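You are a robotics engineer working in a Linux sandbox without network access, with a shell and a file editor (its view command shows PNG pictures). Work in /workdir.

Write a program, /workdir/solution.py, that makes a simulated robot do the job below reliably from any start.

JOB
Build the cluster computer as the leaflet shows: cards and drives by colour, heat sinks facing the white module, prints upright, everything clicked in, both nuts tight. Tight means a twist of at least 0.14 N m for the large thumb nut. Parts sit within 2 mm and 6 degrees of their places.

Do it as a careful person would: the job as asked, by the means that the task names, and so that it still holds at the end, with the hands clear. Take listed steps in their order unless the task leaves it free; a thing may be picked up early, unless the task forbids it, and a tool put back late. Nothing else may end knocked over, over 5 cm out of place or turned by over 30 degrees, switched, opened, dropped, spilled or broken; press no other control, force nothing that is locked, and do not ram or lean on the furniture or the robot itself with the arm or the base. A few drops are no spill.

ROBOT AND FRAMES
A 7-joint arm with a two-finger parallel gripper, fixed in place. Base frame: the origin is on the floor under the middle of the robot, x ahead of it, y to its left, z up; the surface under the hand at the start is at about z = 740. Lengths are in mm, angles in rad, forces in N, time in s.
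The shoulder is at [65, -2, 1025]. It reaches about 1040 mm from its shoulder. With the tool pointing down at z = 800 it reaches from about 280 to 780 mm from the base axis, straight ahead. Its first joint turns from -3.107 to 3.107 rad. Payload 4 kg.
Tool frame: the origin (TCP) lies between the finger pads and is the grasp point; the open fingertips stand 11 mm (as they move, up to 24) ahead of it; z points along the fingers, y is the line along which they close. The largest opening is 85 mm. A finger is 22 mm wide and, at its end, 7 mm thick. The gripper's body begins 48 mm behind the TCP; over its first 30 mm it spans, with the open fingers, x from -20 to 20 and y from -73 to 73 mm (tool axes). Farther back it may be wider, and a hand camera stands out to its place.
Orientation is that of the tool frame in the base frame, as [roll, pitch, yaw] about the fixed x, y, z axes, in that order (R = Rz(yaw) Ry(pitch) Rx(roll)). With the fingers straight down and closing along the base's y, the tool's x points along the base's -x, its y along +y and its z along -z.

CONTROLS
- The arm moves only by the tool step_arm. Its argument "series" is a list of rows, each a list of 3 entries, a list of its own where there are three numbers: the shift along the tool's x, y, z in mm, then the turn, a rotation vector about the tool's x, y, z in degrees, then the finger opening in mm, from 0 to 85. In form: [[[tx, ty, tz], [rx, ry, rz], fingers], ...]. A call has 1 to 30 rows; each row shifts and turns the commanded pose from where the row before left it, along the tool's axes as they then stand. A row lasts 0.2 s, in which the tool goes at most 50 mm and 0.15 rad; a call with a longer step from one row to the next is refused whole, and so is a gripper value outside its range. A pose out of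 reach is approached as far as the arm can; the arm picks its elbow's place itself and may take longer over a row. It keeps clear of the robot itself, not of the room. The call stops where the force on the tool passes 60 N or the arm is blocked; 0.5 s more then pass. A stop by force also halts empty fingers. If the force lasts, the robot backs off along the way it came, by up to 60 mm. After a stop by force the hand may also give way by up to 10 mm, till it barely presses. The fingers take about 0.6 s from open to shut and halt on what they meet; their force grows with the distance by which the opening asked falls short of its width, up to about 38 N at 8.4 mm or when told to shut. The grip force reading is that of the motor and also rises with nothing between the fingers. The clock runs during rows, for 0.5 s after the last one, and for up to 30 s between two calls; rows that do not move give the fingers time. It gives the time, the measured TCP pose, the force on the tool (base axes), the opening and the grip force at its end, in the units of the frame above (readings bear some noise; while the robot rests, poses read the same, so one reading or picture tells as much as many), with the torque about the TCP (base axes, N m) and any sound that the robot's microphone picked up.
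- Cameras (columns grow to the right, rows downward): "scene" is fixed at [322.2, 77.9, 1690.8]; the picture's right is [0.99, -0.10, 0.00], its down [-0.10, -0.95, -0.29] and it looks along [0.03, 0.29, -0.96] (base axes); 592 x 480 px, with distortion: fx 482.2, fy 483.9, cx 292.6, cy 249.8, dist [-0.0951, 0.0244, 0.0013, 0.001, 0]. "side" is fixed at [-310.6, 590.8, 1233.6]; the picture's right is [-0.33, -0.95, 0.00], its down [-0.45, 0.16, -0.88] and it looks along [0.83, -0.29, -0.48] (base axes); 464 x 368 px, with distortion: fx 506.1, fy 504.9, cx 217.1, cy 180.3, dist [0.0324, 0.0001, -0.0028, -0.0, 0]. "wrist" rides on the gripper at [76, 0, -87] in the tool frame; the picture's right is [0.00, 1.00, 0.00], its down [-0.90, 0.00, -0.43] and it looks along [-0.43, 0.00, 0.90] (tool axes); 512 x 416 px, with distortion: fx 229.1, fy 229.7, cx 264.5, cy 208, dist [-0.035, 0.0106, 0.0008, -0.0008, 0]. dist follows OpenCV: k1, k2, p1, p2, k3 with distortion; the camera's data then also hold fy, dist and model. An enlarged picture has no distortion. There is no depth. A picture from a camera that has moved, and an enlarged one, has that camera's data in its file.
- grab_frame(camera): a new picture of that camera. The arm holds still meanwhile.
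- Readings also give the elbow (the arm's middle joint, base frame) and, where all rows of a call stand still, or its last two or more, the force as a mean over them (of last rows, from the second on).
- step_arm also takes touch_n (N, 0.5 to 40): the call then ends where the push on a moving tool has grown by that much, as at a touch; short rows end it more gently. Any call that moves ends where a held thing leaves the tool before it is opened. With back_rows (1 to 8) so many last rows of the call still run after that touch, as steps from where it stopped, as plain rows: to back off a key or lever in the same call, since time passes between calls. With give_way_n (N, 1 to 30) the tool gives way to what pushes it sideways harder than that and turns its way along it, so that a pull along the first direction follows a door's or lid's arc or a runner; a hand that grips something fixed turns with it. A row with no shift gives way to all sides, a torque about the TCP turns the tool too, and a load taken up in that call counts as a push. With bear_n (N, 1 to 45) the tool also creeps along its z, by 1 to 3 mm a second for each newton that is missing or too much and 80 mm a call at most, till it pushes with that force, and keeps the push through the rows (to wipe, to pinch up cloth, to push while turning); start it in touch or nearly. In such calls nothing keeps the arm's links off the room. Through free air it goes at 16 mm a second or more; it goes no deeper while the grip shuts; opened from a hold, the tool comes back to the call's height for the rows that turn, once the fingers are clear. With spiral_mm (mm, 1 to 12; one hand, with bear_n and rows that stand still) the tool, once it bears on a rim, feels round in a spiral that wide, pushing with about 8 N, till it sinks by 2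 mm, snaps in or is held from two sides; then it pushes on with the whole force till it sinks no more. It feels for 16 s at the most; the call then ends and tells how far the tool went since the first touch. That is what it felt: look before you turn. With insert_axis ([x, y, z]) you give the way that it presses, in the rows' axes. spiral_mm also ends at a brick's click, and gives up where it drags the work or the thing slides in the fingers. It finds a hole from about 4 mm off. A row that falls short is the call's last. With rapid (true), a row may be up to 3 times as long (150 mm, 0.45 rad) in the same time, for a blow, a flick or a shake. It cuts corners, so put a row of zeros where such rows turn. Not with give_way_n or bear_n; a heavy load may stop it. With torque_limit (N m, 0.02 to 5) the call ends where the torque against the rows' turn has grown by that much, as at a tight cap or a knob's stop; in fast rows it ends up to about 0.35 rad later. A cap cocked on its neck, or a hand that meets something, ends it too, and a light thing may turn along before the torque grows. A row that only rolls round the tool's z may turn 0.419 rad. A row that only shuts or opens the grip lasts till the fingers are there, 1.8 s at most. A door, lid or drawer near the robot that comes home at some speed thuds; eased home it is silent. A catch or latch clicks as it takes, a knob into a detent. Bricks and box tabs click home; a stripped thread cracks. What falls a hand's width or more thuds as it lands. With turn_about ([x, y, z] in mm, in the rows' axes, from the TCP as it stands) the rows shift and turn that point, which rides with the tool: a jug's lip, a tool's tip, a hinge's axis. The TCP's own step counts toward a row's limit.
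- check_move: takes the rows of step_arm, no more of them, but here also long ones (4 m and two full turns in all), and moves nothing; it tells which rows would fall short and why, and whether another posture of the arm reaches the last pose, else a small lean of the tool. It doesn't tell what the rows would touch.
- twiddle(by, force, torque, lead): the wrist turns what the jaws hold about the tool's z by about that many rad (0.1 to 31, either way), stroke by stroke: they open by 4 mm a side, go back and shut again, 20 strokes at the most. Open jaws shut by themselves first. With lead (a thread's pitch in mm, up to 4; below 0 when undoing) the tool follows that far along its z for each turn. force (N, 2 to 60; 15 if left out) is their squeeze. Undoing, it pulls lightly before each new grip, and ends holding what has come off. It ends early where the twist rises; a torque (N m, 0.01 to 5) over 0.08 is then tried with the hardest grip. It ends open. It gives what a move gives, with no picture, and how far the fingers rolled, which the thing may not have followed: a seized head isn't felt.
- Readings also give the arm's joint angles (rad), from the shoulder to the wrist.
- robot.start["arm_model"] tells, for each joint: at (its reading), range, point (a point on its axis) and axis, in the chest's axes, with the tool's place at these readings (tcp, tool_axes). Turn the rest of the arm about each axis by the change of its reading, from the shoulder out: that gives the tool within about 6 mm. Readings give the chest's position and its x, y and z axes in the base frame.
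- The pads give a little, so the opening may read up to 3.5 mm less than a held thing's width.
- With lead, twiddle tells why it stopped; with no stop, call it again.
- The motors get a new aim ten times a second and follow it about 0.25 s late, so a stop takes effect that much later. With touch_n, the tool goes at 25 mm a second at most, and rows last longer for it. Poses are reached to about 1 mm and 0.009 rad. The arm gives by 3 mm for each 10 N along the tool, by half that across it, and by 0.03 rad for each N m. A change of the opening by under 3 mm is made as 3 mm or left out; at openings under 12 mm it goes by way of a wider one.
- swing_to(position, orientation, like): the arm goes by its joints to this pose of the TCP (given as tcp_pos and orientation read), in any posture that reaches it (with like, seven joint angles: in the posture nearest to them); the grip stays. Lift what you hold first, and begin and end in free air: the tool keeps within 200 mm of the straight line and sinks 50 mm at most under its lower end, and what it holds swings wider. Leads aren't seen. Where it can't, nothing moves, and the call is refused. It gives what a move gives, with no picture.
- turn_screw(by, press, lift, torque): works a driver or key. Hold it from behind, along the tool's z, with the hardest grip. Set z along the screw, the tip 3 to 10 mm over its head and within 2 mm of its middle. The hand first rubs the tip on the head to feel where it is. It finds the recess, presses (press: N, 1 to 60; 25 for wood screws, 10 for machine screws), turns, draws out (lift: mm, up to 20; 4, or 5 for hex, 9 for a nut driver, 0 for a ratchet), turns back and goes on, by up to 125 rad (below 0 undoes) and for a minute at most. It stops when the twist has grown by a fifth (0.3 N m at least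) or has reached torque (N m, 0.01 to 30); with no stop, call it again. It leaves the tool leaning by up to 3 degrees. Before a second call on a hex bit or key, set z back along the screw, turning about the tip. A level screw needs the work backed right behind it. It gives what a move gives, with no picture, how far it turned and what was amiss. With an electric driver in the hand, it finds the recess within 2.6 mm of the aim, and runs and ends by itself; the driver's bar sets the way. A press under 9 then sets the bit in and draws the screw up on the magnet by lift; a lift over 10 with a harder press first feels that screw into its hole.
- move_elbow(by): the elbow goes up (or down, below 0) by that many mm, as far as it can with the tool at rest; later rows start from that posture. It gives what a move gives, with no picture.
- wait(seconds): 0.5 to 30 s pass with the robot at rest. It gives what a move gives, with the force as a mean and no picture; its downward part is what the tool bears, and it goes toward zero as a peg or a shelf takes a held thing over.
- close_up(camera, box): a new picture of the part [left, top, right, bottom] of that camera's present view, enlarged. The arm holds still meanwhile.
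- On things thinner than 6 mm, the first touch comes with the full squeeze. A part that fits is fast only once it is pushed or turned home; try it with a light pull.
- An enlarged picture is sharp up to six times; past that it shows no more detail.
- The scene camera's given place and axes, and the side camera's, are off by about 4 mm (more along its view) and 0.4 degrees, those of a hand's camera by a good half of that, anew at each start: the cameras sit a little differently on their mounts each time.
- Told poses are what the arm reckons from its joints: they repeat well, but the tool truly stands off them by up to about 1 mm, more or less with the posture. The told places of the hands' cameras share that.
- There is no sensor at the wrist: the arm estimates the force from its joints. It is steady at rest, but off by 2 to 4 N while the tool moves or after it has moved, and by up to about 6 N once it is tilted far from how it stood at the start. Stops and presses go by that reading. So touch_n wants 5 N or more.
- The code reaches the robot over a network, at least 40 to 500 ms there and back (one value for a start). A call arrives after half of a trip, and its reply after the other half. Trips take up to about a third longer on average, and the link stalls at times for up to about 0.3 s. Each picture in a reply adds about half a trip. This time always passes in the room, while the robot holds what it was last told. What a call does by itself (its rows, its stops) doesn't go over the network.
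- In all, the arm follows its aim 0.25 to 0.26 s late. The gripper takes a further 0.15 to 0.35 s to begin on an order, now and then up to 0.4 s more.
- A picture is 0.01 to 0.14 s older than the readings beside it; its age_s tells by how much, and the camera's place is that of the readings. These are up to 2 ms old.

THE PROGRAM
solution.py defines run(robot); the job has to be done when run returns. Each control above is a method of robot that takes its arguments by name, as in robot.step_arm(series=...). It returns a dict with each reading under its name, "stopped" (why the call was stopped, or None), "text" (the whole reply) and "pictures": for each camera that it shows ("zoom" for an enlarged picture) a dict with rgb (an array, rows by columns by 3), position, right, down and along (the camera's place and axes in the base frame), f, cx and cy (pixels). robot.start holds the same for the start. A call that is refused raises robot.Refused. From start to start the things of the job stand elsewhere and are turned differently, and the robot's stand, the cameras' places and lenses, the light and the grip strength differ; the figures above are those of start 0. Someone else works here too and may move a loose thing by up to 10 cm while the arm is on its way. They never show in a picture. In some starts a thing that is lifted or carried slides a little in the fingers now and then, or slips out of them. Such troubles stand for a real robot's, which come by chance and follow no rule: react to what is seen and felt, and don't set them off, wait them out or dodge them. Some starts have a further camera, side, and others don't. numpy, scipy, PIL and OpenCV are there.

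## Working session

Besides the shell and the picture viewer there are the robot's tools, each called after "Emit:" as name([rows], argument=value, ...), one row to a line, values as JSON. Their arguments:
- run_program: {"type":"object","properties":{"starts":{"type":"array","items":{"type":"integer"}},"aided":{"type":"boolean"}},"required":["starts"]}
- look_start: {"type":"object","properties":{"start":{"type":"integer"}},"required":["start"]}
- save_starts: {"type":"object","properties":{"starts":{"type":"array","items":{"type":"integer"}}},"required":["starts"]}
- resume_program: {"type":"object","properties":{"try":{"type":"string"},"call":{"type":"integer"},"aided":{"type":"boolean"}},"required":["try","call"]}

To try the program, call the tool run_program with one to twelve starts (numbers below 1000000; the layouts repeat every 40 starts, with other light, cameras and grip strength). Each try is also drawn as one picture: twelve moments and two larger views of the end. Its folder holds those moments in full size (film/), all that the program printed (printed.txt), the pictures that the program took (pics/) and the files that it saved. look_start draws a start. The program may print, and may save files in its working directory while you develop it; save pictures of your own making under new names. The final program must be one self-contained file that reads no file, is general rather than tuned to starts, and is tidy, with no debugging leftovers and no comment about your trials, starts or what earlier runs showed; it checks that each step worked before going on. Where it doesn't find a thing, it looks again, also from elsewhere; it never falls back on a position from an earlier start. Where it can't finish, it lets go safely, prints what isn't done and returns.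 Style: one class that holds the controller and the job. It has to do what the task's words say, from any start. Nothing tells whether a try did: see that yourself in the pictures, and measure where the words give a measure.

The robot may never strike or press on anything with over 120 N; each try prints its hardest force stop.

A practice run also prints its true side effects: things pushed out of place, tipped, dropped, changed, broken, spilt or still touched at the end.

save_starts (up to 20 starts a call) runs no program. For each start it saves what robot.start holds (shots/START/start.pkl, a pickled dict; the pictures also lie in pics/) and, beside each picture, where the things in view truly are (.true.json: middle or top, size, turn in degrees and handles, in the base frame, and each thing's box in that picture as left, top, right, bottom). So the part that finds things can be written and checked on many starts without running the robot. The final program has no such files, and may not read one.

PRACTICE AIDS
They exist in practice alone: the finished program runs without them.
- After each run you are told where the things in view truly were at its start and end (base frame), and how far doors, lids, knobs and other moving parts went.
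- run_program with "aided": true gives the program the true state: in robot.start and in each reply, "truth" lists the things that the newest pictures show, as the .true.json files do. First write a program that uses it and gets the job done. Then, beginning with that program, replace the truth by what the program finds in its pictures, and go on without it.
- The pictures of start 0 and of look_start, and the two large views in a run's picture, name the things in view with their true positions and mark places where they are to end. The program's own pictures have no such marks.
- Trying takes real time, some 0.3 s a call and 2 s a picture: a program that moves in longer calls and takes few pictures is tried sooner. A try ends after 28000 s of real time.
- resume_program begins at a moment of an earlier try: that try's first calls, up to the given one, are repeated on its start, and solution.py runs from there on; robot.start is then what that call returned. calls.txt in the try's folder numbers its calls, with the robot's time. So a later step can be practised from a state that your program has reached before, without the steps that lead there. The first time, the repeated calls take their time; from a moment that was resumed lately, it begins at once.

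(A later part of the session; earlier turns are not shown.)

View /workdir/runs/036_start5028/film.png

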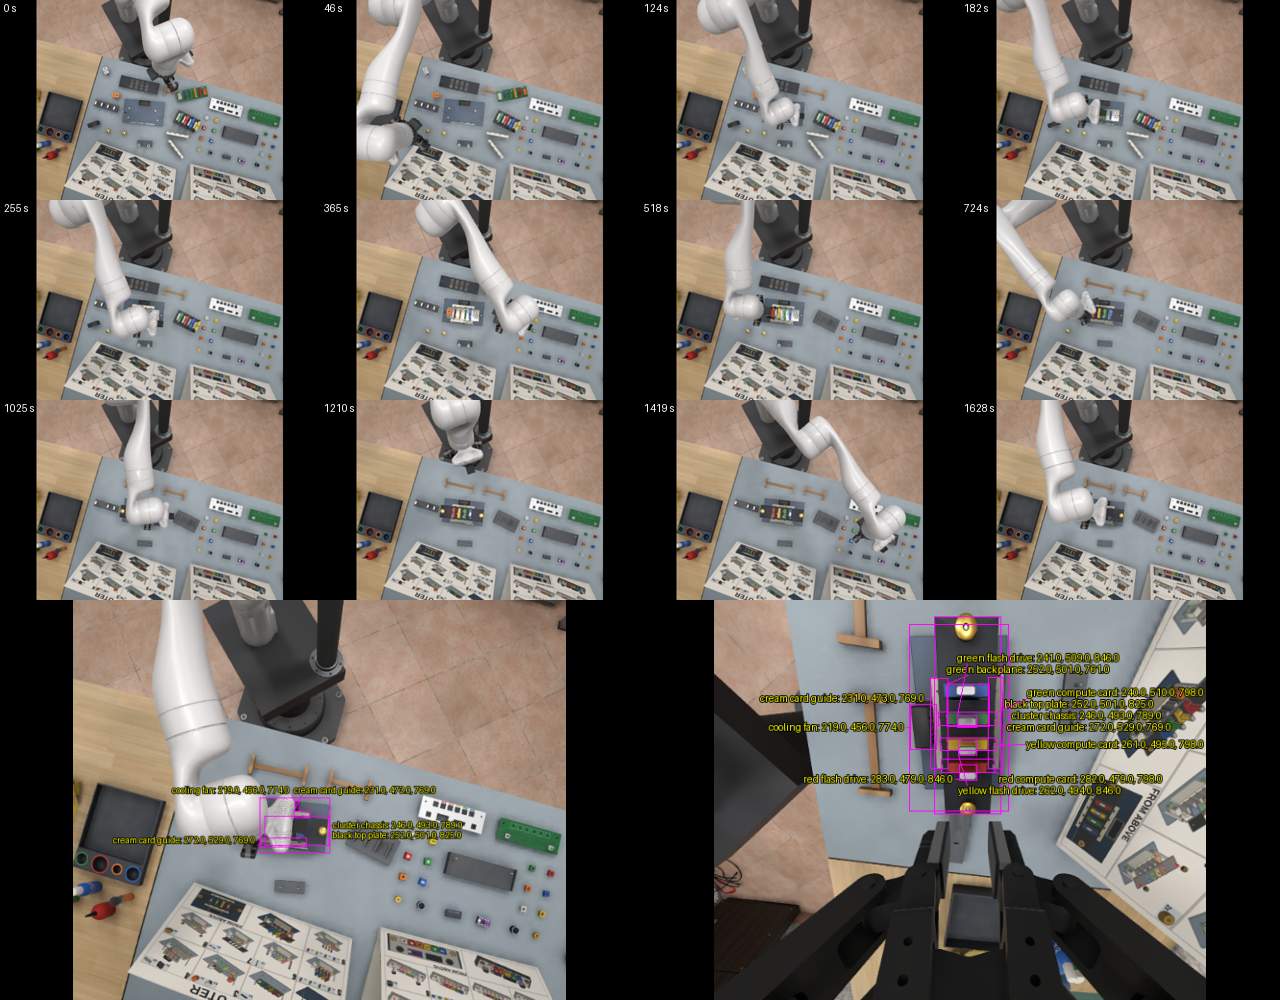

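```bash
cd /workdir && sed -n 1,700p solution.py
```

```text
"""Builds the cluster computer of the leaflet, guided by the wrist camera."""
from functools import lru_cache
from itertools import product
from types import SimpleNamespace

import cv2
import numpy as np
from numpy.linalg import inv
from scipy.ndimage import gaussian_filter
from scipy.spatial.transform import Rotation

X, Y, Z = np.eye(3)
SIGNS = np.array(list(product((-1, 1), repeat=3)))


# ---------------------------------------------------------------- poses (4 x 4 matrices, mm)

def pose(at=(0, 0, 0), turn=(0, 0, 0)):
    """A pose from a place and a rotation vector or matrix."""
    out = np.eye(4)
    turn = np.asarray(turn, float)
    out[:3, :3] = turn if turn.ndim == 2 else cv2.Rodrigues(turn)[0]
    out[:3, 3] = at
    return out


def apply(frame, points):
    return np.asarray(points, float) @ frame[:3, :3].T + frame[:3, 3]


def offset(frame, other):
    """Shift and rotation vector that lead from one pose to another, in the axes of the first."""
    step = inv(frame) @ other
    return np.r_[step[:3, 3], Rotation.from_matrix(step[:3, :3]).as_rotvec()]


def moved(frame, step):
    return frame @ pose(step[:3], step[3:])


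def about(point, turn):
    """A turn about a point."""
    return pose(point, turn) @ pose(-np.asarray(point))


def raised(frame, height):
    return pose(height * Z) @ frame


def backed(tool, distance):
    """A tool pose drawn back, as steeply upward as the plane of the pads allows."""
    return pose(distance * unit(Z - tool[2, 1] * tool[:3, 1])) @ tool


def heading(frame):
    return np.arctan2(frame[1, 0], frame[0, 0])


def wrap(angle):
    return (angle + np.pi) % (2 * np.pi) - np.pi


def pointing_down(at, yaw, pitch=0.0):
    """A tool pose with the fingers down and the camera's side toward yaw."""
    return pose(at, yaw * Z) @ pose(turn=np.pi * X) @ pose(turn=pitch * Y)


def norm(vectors):
    return np.linalg.norm(vectors, axis=-1)


def unit(vectors):
    return vectors / np.maximum(norm(vectors), 1e-9)[..., None]


# ---------------------------------------------------------------- shapes
# An edge is an array of samples: place, the normals of its two faces, rounding, and its weight
# where it is an outline and where it is a crease.

def edge(places, first, second, rounding=0.0, outline=1.0, crease=1.0):
    out = np.empty((len(places), 12))
    out[:, :3], out[:, 3:6], out[:, 6:9] = places, first, second
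    out[:, 9:] = rounding, outline, crease
    return out


def line(start, end, first, second, rounding=0.0, outline=1.0, crease=1.0, spacing=2.0):
    start, end = np.asarray(start, float), np.asarray(end, float)
    length = norm(end - start)
    margin = min(0.8 + rounding, 0.35 * length) / length
    shares = np.linspace(margin, 1 - margin, int(np.clip(length / spacing, 2, 30)))
    return edge(start + shares[:, None] * (end - start), first, second, rounding, outline, crease)


def ring(centre, radius, face=Z, wall=1.0, rounding=0.0, crease=1.0):
    """A circle on a level face; wall is 1 round a peg and -1 in a hole."""
    angles = np.linspace(0, 2 * np.pi, int(np.clip(6 * radius, 12, 40)), endpoint=False)
    out = np.c_[np.cos(angles), np.sin(angles), 0 * angles]
    return edge(centre + radius * out, face, wall * out, rounding, 1.0, crease)


def window(centre, width, depth, weight=1.0):
    """The rim of a rectangular opening or print in a top face."""
    centre, a, b = np.asarray(centre, float), width / 2 * X, depth / 2 * Y
    return np.vstack([line(centre + s * out - along, centre + s * out + along, Z, -s * unit(out), 0, weight, weight)
                      for out, along in ((a, b), (b, a)) for s in (-1, 1)])


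def block(x, y, width, depth, bottom, top, colour=None, rounding=0.0, crease=1.0, foot=1.0, outline=1.0):
    """A box; foot weighs the edges of its underside."""
    centre, half = np.array([x, y, (bottom + top) / 2]), np.array([width, depth, top - bottom]) / 2
    edges = []
    for i, j, k in ((0, 1, 2), (0, 2, 1), (1, 2, 0)):
        for first in (-np.eye(3)[i], np.eye(3)[i]):
            for second in (-np.eye(3)[j], np.eye(3)[j]):
                middle, along = centre + (first + second) * half, np.eye(3)[k] * half
                edges.append(line(middle - along, middle + along, first, second, rounding,
                                  foot if second[2] < 0 else outline, crease))
    return SimpleNamespace(centre=centre, half=half, round=False, colour=colour, edges=np.vstack(edges),
                           rounding=rounding, corners=centre + SIGNS * half)


def peg(x, y, diameter, bottom, top, colour=None, crease=1.0, foot=1.0, outline=1.0, rounding=0.0):
    """An upright cylinder."""
    radius = diameter / 2
    rims = [ring(np.array([x, y, top]), radius, Z, 1.0, rounding, crease),
            ring(np.array([x, y, bottom]), radius, -Z, 1.0, rounding, crease)]
    rims[0][:, 10], rims[1][:, 10] = outline, foot
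    sides = []
    for first in (-X, X):
        for second in (-Y, Y):
            corner = np.array([x, y, 0]) + radius * (first + second)
            side = line(corner + bottom * Z, corner + top * Z, first, second, 0, outline, 0)
            side[:, 9] = radius
            sides.append(side)
    return SimpleNamespace(centre=np.array([x, y, (bottom + top) / 2]), round=True, colour=colour,
                           half=np.array([radius, radius, (top - bottom) / 2]), edges=np.vstack(rims + sides),
                           rounding=rounding, corners=np.vstack(rims)[:, :3])


def shape(solids, marks=()):
    """A rigid thing: its solids, and the further edges on their faces."""
    corners = np.vstack([solid.corners for solid in solids])
    middle = (corners.min(0) + corners.max(0)) / 2
    centres, halves, round_ = (np.array([vars(solid)[key] for solid in solids]) for key in ('centre', 'half', 'round'))
    return SimpleNamespace(solids=solids, marks=list(marks), corners=corners, middle=middle,
                           half=corners.max(0) - middle, radius=norm(corners - middle).max(),
                           centres=centres, halves=halves, round=round_,
                           edges=np.vstack([solid.edges for solid in solids] + list(marks)),
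                           skin=np.vstack([corners] + [skin(solid) for solid in solids]))


def joined(things):
    """Placed shapes as one; they may be turned only by half turns about the upright."""
    def carried(edges, at):
        return np.c_[apply(at, edges[:, :3]), edges[:, 3:6] @ at[:3, :3].T, edges[:, 6:9] @ at[:3, :3].T, edges[:, 9:]]

    solids = [SimpleNamespace(**{**vars(solid), 'centre': apply(at, solid.centre), 'corners': apply(at, solid.corners),
                                 'edges': carried(solid.edges, at)}) for thing, at in things for solid in thing.solids]
    return shape(solids, [carried(mark, at) for thing, at in things for mark in thing.marks])


def bounds(thing, at, margin):
    """The corners of a box round a placed shape."""
    return apply(at, thing.middle + SIGNS * (thing.half + margin))


def skin(solid):
    """Points along a solid's edges."""
    points = solid.edges[:, :3].copy()
    if solid.round:
        points[:, :2] = solid.centre[:2] + solid.half[0] * unit(points[:, :2] - solid.centre[:2])
    return points[::2]


def hidden(points, eye, solids, own=False):
    """Which points lie behind solids as seen from the eye; own solids spare the points on their surface."""
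    ray = eye - points
    ray = np.where(abs(ray) < 1e-6, 1e-6, ray)
    out = np.zeros(len(points), bool)
    for solid in solids:
        start = points - solid.centre
        half = np.maximum(solid.half + (-0.3 - 0.45 * solid.rounding if own else 0.3), 0.05)
        low, high = (-half - start) / ray, (half - start) / ray
        enter, leave = np.minimum(low, high).max(1).clip(0), np.maximum(low, high).min(1)
        hit = enter < np.minimum(leave, 1)
        if solid.round:
            nearest = np.clip(-(start * ray)[:, :2].sum(1) / (ray[:, :2] ** 2).sum(1), enter, leave)
            hit &= norm((start + nearest[:, None] * ray)[:, :2]) < half[0]
        out |= hit
    return out


def distance(points, thing):
    """How far the nearest of the points is from a shape's solids; below zero inside one."""
    x, y, z = abs(points.T[:, None] - thing.centres.T[..., None])
    x[thing.round] = np.hypot(x[thing.round], y[thing.round])
    y[thing.round] = 0
    out = np.array([x, y, z]) - thing.halves.T[..., None]
    return (np.sqrt((np.maximum(out, 0) ** 2).sum(0)) + np.minimum(out.max(0), 0)).min(initial=np.inf)


def clearance(thing, at, others, enough=15.0):
    """The room between a shape and other placed shapes, up to what is enough."""
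    least, back = enough, inv(at)
    for other, frame in others:
        step = back @ frame
        if distance(apply(step, other.middle)[None], thing) < other.radius + least:
            for one, two, step in ((other, thing, step), (thing, other, inv(step))):
                points = apply(step, one.skin)
                near = points[(abs(points - two.middle) < two.half + least).all(1)]
                least = min(least, distance(near, two)) if len(near) else least
    return least


# ---------------------------------------------------------------- the robot

SHOULDER = np.array([60.0, 0.0, 1025.0])
UPPER_ARM, FOREARM, HAND = 420.7, 314.5, 309.5
REACH = 726.0
CAMERA_MOUNT = np.array([76.0, 0.0, -87.0])


def finger_reach(gap):
    """How far the fingertips stand ahead of the TCP at an opening."""
    return np.sqrt(57.5 ** 2 - (gap / 2 - 5.6) ** 2) - 33.3


@lru_cache(None)
def hand_shape(gap, whole=True):
    """The gripper in the tool frame, with or without the wrist and its cameras."""
    tip = finger_reach(gap)
    solids = [block(0, 0, 74, 76, -100, -65)]
    for side in (-1, 1):
        solids += [block(0, side * (gap / 2 + 3.75), 22, 7.5, tip - 38, tip - 3),
                   block(0, side * (gap / 2 + 3.75), 17, 7.5, tip - 3, tip),
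                   block(0, side * (gap / 2 + 7), 14, 14, tip - 38, tip - 9),
                   block(0, side * (gap / 2 + 12), 28, 22, tip - 60, tip - 38),
                   block(0, side * (gap / 4 + 41), 22, gap / 2 + 22, -96, tip - 56)]
        for share in (0.2, 0.5, 0.8):
            y, z = 13 + share * (gap / 2 - 5.6), -84 + share * (tip + 33)
            solids.append(block(0, side * y, 39, 9 + gap / 10, z - 11, z + 13))
    if whole:
        solids += [block(66, 0, 48, 28, -102, -73), block(-47, 0, 20, 40, -112, -74),
                   block(48, 0, 60, 92, -170, -122), peg(0, 0, 84, -HAND, -78)]
    return shape(solids)


def bearing(point):
    """The direction in which a point lies from the shoulder."""
    return np.arctan2(point[1] - SHOULDER[1], point[0] - SHOULDER[0])


def posture(tool):
    """A tool pose as the wrist's bearing and radius, the TCP's height, the lean and the twist of the hand."""
    wrist = apply(tool, -HAND * Z)
    turned = pose(turn=-bearing(wrist) * Z) @ tool
    tip = unit(np.cross(-Z, turned[:3, 2])) * lean(tool)
    return np.array([bearing(wrist), norm((wrist - SHOULDER)[:2]), tool[2, 3], tip[0], tip[1],
                     heading(pose(turn=-tip) @ turned)])


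def from_posture(values):
    direction, radius, height, tip_x, tip_y, twist = values
    tool = pose(turn=direction * Z) @ pose(turn=(tip_x, tip_y, 0)) @ pointing_down((0, 0, 0), twist)
    tool[:3, 3] = apply(pose(SHOULDER, direction * Z), radius * X) + HAND * tool[:3, 2]
    tool[2, 3] = height
    return tool


def lean(tool):
    return np.arccos(np.clip(-tool[2, 2], -1, 1))


def in_reach(tool, twist=2.8):
    """Whether the arm, with its elbow up, can take this pose."""
    if tool[2, 2] > -0.4:
        return False
    wrist = apply(tool, -HAND * Z) - SHOULDER
    span = norm(wrist)
    if not 250 < span < REACH or norm(wrist[:2]) < 200 or abs(posture(tool)[5]) > twist:
        return False
    bend = np.arccos((FOREARM ** 2 + span ** 2 - UPPER_ARM ** 2) / (2 * FOREARM * span))
    slope = np.arcsin(wrist[2] / span) - bend
    forearm = np.r_[np.cos(slope) * unit(wrist[:2]), np.sin(slope)]
    return forearm @ tool[:3, 2] > np.cos(1.95)


def drawn_in(tool):
    """The pose, brought toward the shoulder as far as the arm's length demands."""
    values = posture(tool)
    rise = apply(tool, -HAND * Z)[2] - SHOULDER[2]
    values[1] = min(values[1], np.sqrt((REACH - 2) ** 2 - rise ** 2))
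    return from_posture(values)


def leaned(tool, point, spare=2.0):
    """The pose, tipped outward about a point as far as the arm's length demands."""
    axis = unit(np.cross(point - SHOULDER, Z))
    for angle in np.radians(np.arange(0, 50)):
        tipped = about(point, angle * axis) @ tool
        if norm(apply(tipped, -HAND * Z) - SHOULDER) < REACH - spare:
            break
    return tipped


def path(start, goal, stride, twist=0.0):
    """Poses that lead from one tool pose to another, swinging round the shoulder and within the wrist's turn.

    twist tells roughly how the wrist is wound at the start.
    """
    first, last = posture(start), posture(goal)
    first[5] = twist + wrap(first[5] - twist)
    swing = abs(last - first)
    count = max(1, int(np.ceil(max(norm(goal[:3, 3] - start[:3, 3]) / stride,
                                   (abs((last - first)[[0, 5]].sum()) + norm(swing[3:5])) / 0.14))))
    while True:
        poses = [from_posture(first + share * (last - first)) for share in np.linspace(0, 1, count + 1)]
        steps = np.array([offset(a, b) for a, b in zip(poses, poses[1:])])
        if norm(steps[:, :3]).max() < 49 and norm(steps[:, 3:]).max() < 0.148:
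            return poses[1:]
        count += 1


# ---------------------------------------------------------------- fitting shapes to pictures

def project(view, points):
    local = apply(inv(view.camera), points)
    return view.centre + view.f * local[..., :2] / np.maximum(local[..., 2:], 1.0)


def sample(image, pixels):
    """The image's values at an array of pixels, n by m by 2."""
    pixels = pixels.astype(np.float32)
    return cv2.remap(image, pixels[..., 0], pixels[..., 1], cv2.INTER_LINEAR, borderMode=cv2.BORDER_REPLICATE)


def in_sight(points, at, view, others):
    """The numbers of those points, given in a frame, that the picture shows past other placed shapes."""
    pixel = project(view, apply(at, points))
    keep = np.flatnonzero(((pixel > 4) & (pixel < np.array(view.image.shape[1::-1]) - 5)).all(1))
    for other, frame in list(others) + view.cover:
        there, eye = apply(inv(frame) @ at, points[keep]), apply(inv(frame), view.camera[:3, 3])
        near = np.flatnonzero(norm(np.cross(other.middle - eye, unit(there - eye))) < other.radius + 1)
        if len(near):
            keep = np.delete(keep, near[hidden(there[near], eye, other.solids)])
    return keep


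def edges_in_view(thing, at, view, others=()):
    """The visible samples of a shape's edges: their places and directions in its frame, and their weights."""
    eye = apply(inv(at), view.camera[:3, 3])
    place, first, second = thing.edges[:, :3], thing.edges[:, 3:6], thing.edges[:, 6:9]
< truncated lines 354-421 >
..., 0.0
            for found in searches:
                error, trust = edge_errors(found, at, width)
                slopes = edge_slopes(found, at, frame @ pose(step[:3]))
                weighted = slopes.T * trust * 0.05 / width / widths[-1]
                normal += weighted @ slopes
                pull += weighted @ error
                seen, expected = seen + trust.sum(), expected + found.weight.sum()
            step += np.linalg.solve(normal, pull)
            at = moved(frame, step) @ rest
    return SimpleNamespace(at=at, step=step, support=seen / (expected + 5), seen=seen)


# ---------------------------------------------------------------- the kit
# The chassis frame lies on the table midway between the two rods, with y toward the fan's pocket.
# A part's frame lies in the middle of its underside, with the axes that it has once it is built in.

SLOTS = {'blue': 39, 'green': 13, 'yellow': -13, 'red': -39}
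LEAFLET_WIDTH = 420.0
FIN_PITCH = 3.75
STANDOFFS = ((-74, -23), (-74, 23), (74, -23), (58, 23))


def chassis_shape():
    solids = [block(0, 10, 204, 120, 4, 10, 'navy', rounding=0.8, crease=0.5, foot=0.3),
              block(0, 56, 57, 26.6, 10, 21, 'black', crease=0.3)]
    for side in (-1, 1):
        solids += [peg(side * 90, 0, 4.5, 10, 86, crease=0), peg(side * 90, 0, 5, 86, 98, None, 0, 0, rounding=1.2)]
        solids += [peg(side * 26, y, 3.8, 10, 23, crease=0, rounding=1) for y in (-36, 36)]
    for x, y in STANDOFFS:
        solids += [peg(x, y, 6.6, 10, 16), peg(x, y, 2.7, 16, 22, crease=0, rounding=1.2)]
    return shape(solids, [window((35.9, -45.5, 10), 48.6, 3.3), window((0, 56, 21), 53, 23, 0.5)])


def backplane_shape():
    solids = [block(0, 0, 160, 56, 0, 1.6, 'board', crease=0.3, foot=0.5)]
    marks = [ring(np.array([x, y, 1.6]), 1.6, Z, -1) for x, y in STANDOFFS]
    for colour, x in SLOTS.items():
        solids.append(block(x, 0, 9, 46, 1.6, 13, colour, crease=0.5))
        marks.append(window((x, 0, 13), 4, 42.5, 0.5))
    for colour, x in (('orange', -66), ('white', 66)):
        solids.append(block(x, 0, 19, 31, 1.6, 8, colour, crease=0.5))
        marks.append(window((x, 0, 8), 16, 28, 0.5))
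    return shape(solids, marks)


def module_shape(colour):
    return shape([block(0, 0, 22, 34, 6, 28, colour, rounding=0.8, crease=0.6),
                  block(0, 0, 14, 26, 0, 6, 'dark', crease=0, foot=0.3, outline=0.3)])


def guide_shape():
    marks = [ring(x * X, 2.2, -Z, -1) for x in (-26, 26)]
    for x in SLOTS.values():
        marks.append(line((x - 3.2, 1.5, 41), (x + 3.2, 1.5, 41), Z, Y))
        for side in (-1, 1):
            marks += [line((x + side * 3.2, 6, 41), (x + side * 3.2, 1.5, 41), Z, -side * X),
                      line((x + side * 1.3, 6, 0), (x + side * 1.3, 6, 38), Y, -side * X, 0, 0.5, 0.5, spacing=4)]
    return shape([block(0, 0, 108, 12, 0, 41, 'white', crease=0.7, foot=0.5)], marks)


def fan_shape():
    body = block(0, 0, 50, 20, 0, 50, 'sooty', crease=0.1, foot=0.6)
    along_y = (body.edges[:, 4] == 0) & (body.edges[:, 7] == 0)
    body.edges[along_y, 9], body.edges[along_y, 11], body.rounding = 4.0, 0.0, 4.0
    angles = (np.arange(24) + 0.5) * np.pi / 12
    out = np.outer(np.cos(angles), X) + np.outer(np.sin(angles), Z)
    grille = [edge(25 * Z + 10.2 * face + radius * out, unit(face + 0.2 * out), unit(face - 0.2 * out), 0, 0, 0.7)
              for face in (Y, -Y) for radius in (11.4, 12.6, 17.4, 18.6)]
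    return shape([body, block(0, 0, 14, 20.4, 18, 32, 'brown', crease=0, foot=0, outline=0)], grille)


def card_shape(colour):
    return shape([block(0, 0, 12, 44, 60, 76, colour, rounding=1.5, crease=0.3),
                  block(0, 0, 1.6, 64, 9.5, 60, 'black', crease=0),
                  block(0, 0, 1.6, 40, 0, 9.5, crease=0),
                  block(5.4, 0, 9.2, 34, 17, 47, crease=0.3, foot=0.3, outline=0.3)],
                 [window((0, 0, 76), 4.5, 10)])


def pillar_shape():
    return shape([peg(0, 0, 12, 0, 74, 'grey', foot=0.4)], [ring(72.8 * Z, 2.8, Z, -1), ring(1.2 * Z, 2.8, -Z, -1)])


def plate_shape():
    marks = [window((x, 0, 4), 15, 47) for x in SLOTS.values()]
    marks += [ring(np.array([x, 0, 4]), 2.75, Z, -1) for x in (-90, 90)]
    return shape([block(0, 0, 202, 58, 0, 4, 'black', crease=0.2)], marks)


def nut_shape():
    return shape([peg(0, 0, 20, 2.2, 11.9, 'gold', rounding=0.8), peg(0, 0, 12, 0, 2.2)],
                 [ring(11.9 * Z, 2.87, Z, -1), ring(0 * Z, 2.87, -Z, -1)])


def drive_shape(colour):
    return shape([block(0, 0, 8, 17, 7, 31, colour, rounding=1.5, crease=0.1),
                  block(0, 0, 8, 17, 31, 35, rounding=1.5, crease=0.3),
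                  block(0, 0, 2, 8, 0, 7, crease=0, foot=0.3, outline=0.3)])


def leaflet_shape(depth, margin=0.0):
    """A leaflet with its foot along x and its print toward z, and so much of the room behind it."""
    return shape([block(0, 148.5, LEAFLET_WIDTH + 2 * margin, 297 + margin, -depth, margin, 'white', crease=0, foot=0)])


def holds(width, tips, slides=(0,), shifts=(0,), pitches=(0, 10, 20, 30, 45, 60), rolls=(), yaw=0.0, cost=0.0):
    """Ways to take a standing part across a width, with the fingertips at the height tips.

    slides move the hand along its pads, and shifts along the line on which they close.
    tool is the hand's pose in the part's frame once it holds. grip is its pose as it closes: it may be rolled
    aside, and the part then tips into line with the fingers.
    """
    def both_ways(values):
        return sorted({*values, *(-value for value in values)})

    ways = []
    for side, slide, shift, pitch, roll in product((0, np.pi), *map(both_ways, (slides, shifts, pitches, (0, *rolls)))):
        tool = (pose(turn=(yaw + side) * Z) @ pointing_down((slide, shift, tips), 0, np.radians(pitch))
                @ pose(-finger_reach(width) * Z))
        risk = abs(pitch) / 30 + np.hypot(slide, shift) / 40 + bool(roll) + abs(roll) / 10
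        ways.append(SimpleNamespace(tool=tool, grip=tool @ about(15 * Z, np.radians(roll) * X), rolled=bool(roll),
                                    width=width, gap=width + (10 if width > 10 else 8) + abs(roll) / 2,
                                    cost=cost + risk))
    return ways


def pinches(width, points, closing=Y, pitches=range(0, 360, 15), cost=0.0):
    """Ways to take a part from any side, with one of the given points between the pads.

    The point lies deep between them, at their end, or, for a part that lies low, in one of their corners.
    """
    bites = ((0, 10, 0.0), (0, 3, 0.5), (5.5, 6.5, 0.3), (-5.5, 6.5, 0.3), (5.5, 4, 0.6), (-5.5, 4, 0.6),
             (7, 2.5, 1.0), (-7, 2.5, 1.0))
    ways = []
    for point, side, pitch, (aside, depth, risk) in product(points, (0, np.pi), pitches, bites):
        tool = (pose(point, np.pi / 2 * np.cross(Y, closing)) @ pointing_down((0, 0, 0), side, np.radians(pitch))
                @ pose((aside, 0, depth - finger_reach(width))))
        ways.append(SimpleNamespace(tool=tool, grip=tool, rolled=False, width=width, gap=width + 10, cost=cost + risk))
    return ways


def model(name, body, key, stand=0.0, turns=1, flips=(), shade=None, vivid=0.6):
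    """What there is to know for finding a thing.

    key is the patch of colour that it is searched by, and stand its height over the table where it is laid
    out. It is the same in so many turns about the upright, and after the flips about its middle. shade lists
    points that look darker, or show lettering, unlike those half a turn away, and vivid is the share of its
    colours that shows even from afar. at is its pose where that is known. hint is a place where it may be, as
    long as its pose is unknown or in doubt, upset tells that it may no longer stand as it was laid out, and
    decoys are places where something else was taken for it.
    """
    return SimpleNamespace(name=name, kind=name.split()[-1], shape=body, key=key, stand=stand, turns=turns,
                           flips=flips, shade=shade, vivid=vivid, at=None, hint=None, upset=False, decoys=[])


def kit():
    """The parts in the leaflet's order.

    entry is the height over its seat where a part meets the first rim, and snug the height down to which a
    light push takes it once it has found its way in. snap is the push (N) that clicks it home from there.
    It is built in with one of its holds; the spare ones only serve to set it down with one of its ups upward.
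    The cards go in from the white module on, which leaves room for a hand that took one up off its heat sink.
    """
    parts, slants = [], (*range(-60, -25, 5), *range(30, 65, 5))

    def add(part, seat, entry, snug, ways, spare=(), ups=(Z,), snap=0, turned=False):
        vars(part).update(seat=pose(seat, np.pi * turned * Z), entry=entry, snug=snug, holds=ways, spare=list(spare),
                          ups=ups, snap=snap, seated=False, done=False, detours=None)
        parts.append(part)

    body = backplane_shape()
    by_sockets = [way for pitch in (0, 10, 20, 30)
                  for way in holds(9, 3.5 + pitch / 8, shifts=(13, 39), pitches=(pitch,), yaw=np.pi / 2)
                  + holds(46, 3.5 + pitch / 8, (0, 26), pitches=(pitch,), cost=0.6)]
    add(model('backplane', body, body.solids[3], 11), (0, 0, 15.5), 7, 4, by_sockets, snap=32)

    lettering = np.array([(x, -9.5 + step * (-1) ** row, 28)
                          for row, x in enumerate((-7.5, -6.5, -5.5, -4.5, 4.5, 5.5, 6.5, 7.5))
                          for step in np.arange(-4.5, 4.6, 0.75)])
    for colour, x in (('white', 67), ('orange', -67)):
        add(model(f'{colour} module', module_shape(colour), block(0, 0, 22, 34, 27, 28, colour), shade=lettering),
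            (x, 0, 17.7), 6, 7.5, holds(34, 12, rolls=(8, 16)) + holds(22, 12, yaw=np.pi / 2, cost=1.0),
            pinches(34, [17 * Z]) + pinches(22, [17 * Z], X), (Z, X, -X, Y, -Y), snap=21)

    for y in (36, -36):
        add(model('guide', guide_shape(), block(0, 0, 108, 12, 35, 41, 'white')),
            (0, y, 9.4), 13, 1.8, holds(12, 24, (0, 18, 36), rolls=(8, 16, 25, 35)),
            pinches(12, [(x, 0, 24) for x in (-38, 38)]) + pinches(41, [(x, 0, 20.5) for x in (-38, 0, 38)], Z),
            (Z, X, -X, Y, -Y), turned=y > 0)

    add(model('fan', fan_shape(), block(0, 0, 48, 20, 44, 50, 'black'), 0, 2, np.pi / 2 * np.outer((-1, 1, 2), Y)),
        (0, 56, 9), 30, 1.8, holds(50, 28, rolls=(6, 12), yaw=np.pi / 2) + holds(20, 42, rolls=(8, 16), cost=3.0),
        pinches(50, [36 * Z], X) + pinches(50, [25 * Z], Z), (Z, Y, -Y))

    plain_side = np.array([(x, y, 47.5) for x in (-7, -8, -9) for y in range(-14, 15, 4)])
    for colour, x in SLOTS.items():
        body = card_shape(colour)
        add(model(f'{colour} card', body, body.solids[0], 4, shade=plain_side, vivid=0.5), (x, 0, 20.5), 21, 9,
            holds(44, 61.5, rolls=(3,)) + pinches(44, [69 * Z], Y, slants, 2.0)
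            + holds(44, 70, (0, 1), pitches=(35, 40), cost=2.0),
            pinches(44, [70 * Z, 64 * Z]) + pinches(12, [69 * Z], X) + pinches(64, np.outer((18, 35, 52), Z), cost=0.5),
            (unit(X + 0.087 * Z), unit(-X - 0.11 * Z)), snap=21)

    for x in (-90, 90):
        add(model('pillar', pillar_shape(), peg(0, 0, 5.6, 73, 74, 'black'), 8, 12, [np.pi * X]), (x, 0, 9.2), 89, 1.8,
            holds(12, 54), pinches(12, [60 * Z, 37 * Z, 14 * Z]), (Z, X))

    body = plate_shape()
    add(model('plate', body, body.solids[0], 12, 2, [np.pi * X]), (0, 0, 83.3), 15, 4,
        holds(58, -5, (0, 26, 60), pitches=(0, 10, 20)) + holds(58, 0.7, (0, 26, 60), pitches=(0,), cost=2.0))

    for x in (-90, 90):
        body = nut_shape()
        add(model('nut', body, body.solids[0], 0, 12), (x, 0, 87.3), 11, 7.5,
            holds(20, 2.5, pitches=(0,)) + holds(20, 5.5, pitches=(10, 20, 30), cost=1.0)
            + holds(20, 3.5, (4, 8), pitches=(0, 10), cost=1.5) + pinches(20, [7 * Z], Y, slants, 2.0),
            pinches(20, [3 * Z, 9 * Z]) + pinches(20, [7 * Z], X, cost=0.2) + pinches(12, [6 * Z], Z, cost=1.0),
            (Z, X, -Z))

    for colour, x in SLOTS.items():
        add(model(f'{colour} drive', drive_shape(colour), block(0, 0, 8, 17, 34, 35, 'silver'), 5, 2, vivid=0.35),
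            (x, 0, 89), 8, 8,
            holds(17, 20, rolls=(3,)) + pinches(17, [23 * Z], Y, slants, 2.0) + pinches(8, [23 * Z], X, slants, 2.0),
            pinches(17, np.outer((11, 21, 31), Z)) + pinches(8, [21 * Z], X) + pinches(35, [17.5 * Z], Z, cost=0.5),
            (X, Y), snap=17)
    return parts


def righted(part, at):
    """Of the poses in which a part is the same, the most upright one; a round one gets its y level."""
    upward = Z + 0.2 * unit(SHOULDER - at[:3, 3])
    at = max((at @ about(part.shape.middle, flip) for flip in [0 * Z, *part.flips]), key=lambda at: at[:3, 2] @ upward)
    if part.turns > 2 and at[2, 2] < 0.99:
        at = at @ pose(turn=np.arctan2(at[2, 1], at[2, 0]) * Z)
    return at


def resting(part, at, up, table):
    """The pose next to a given one in which a part rests on the table with one of its directions upward."""
    axis = np.cross(at[:3, :3] @ up, Z) + 1e-7 * at[:3, 1]
    at = about(apply(at, part.shape.middle), unit(axis) * np.arctan2(norm(axis), at[2, :3] @ up)) @ at
    return raised(at, table - apply(at, part.shape.corners)[:, 2].min())


# ---------------------------------------------------------------- finding things by their colours
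# A tone is the logarithm of the brightness and of the ratios of red and of blue to green, less that of the mat.

GREY = np.array([0.05, -0.025])
HUES = {'red': (-5, 14, 0.4), 'orange': (-46, 12, 0.42), 'brown': (-39, 12, 0.15), 'yellow': (-80, 12, 0.35),
        'gold': (-72, 14, 0.25), 'green': (-141, 15, 0.3), 'board': (-135, 25, 0.13), 'blue': (141, 20, 0.3),
        'navy': (131, 30, 0.1)}
ALIKE = {'board': 'green', 'black': 'sooty'}
GAPS = {'brown': 6, 'sooty': 6, 'gold': 4}


def ramp(values, low, high):
    return np.clip((values - low) / (high - low), 0, 1)


def tones(image):
    logs = np.log(image + 8.0)
    return np.stack([logs.mean(-1), logs[..., 0] - logs[..., 1], logs[..., 2] - logs[..., 1]], -1)


def mat_tone(views):
    """The tone of the bluish grey that most of the pictures' area shows."""
    values = np.vstack([tones(view.image[::6, ::6]).reshape(-1, 3) for view in views])
    values = values[(norm(values[:, 1:] - (-0.06, 0.04)) < 0.2) & (values[:, 0] > 4.3)]
    if len(values) < 100:
        return np.array([5.0, -0.06, 0.04])
    trials = values[::len(values) // 100]
    counts = np.array([(norm((values - trial) / (5, 1, 1)) < 0.025).sum() for trial in trials])
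    return trials[np.argmax(counts * np.exp(2 * trials[:, 0] + 8 * (trials[:, 2] - trials[:, 1])))]


def likeness(tone, colour):
    """How well tones suit the name of a colour, from 0 to 1."""
    light, tint = tone[..., 0], tone[..., 1:] - GREY
    strength = np.hypot(tint[..., 0], tint[..., 1])
```

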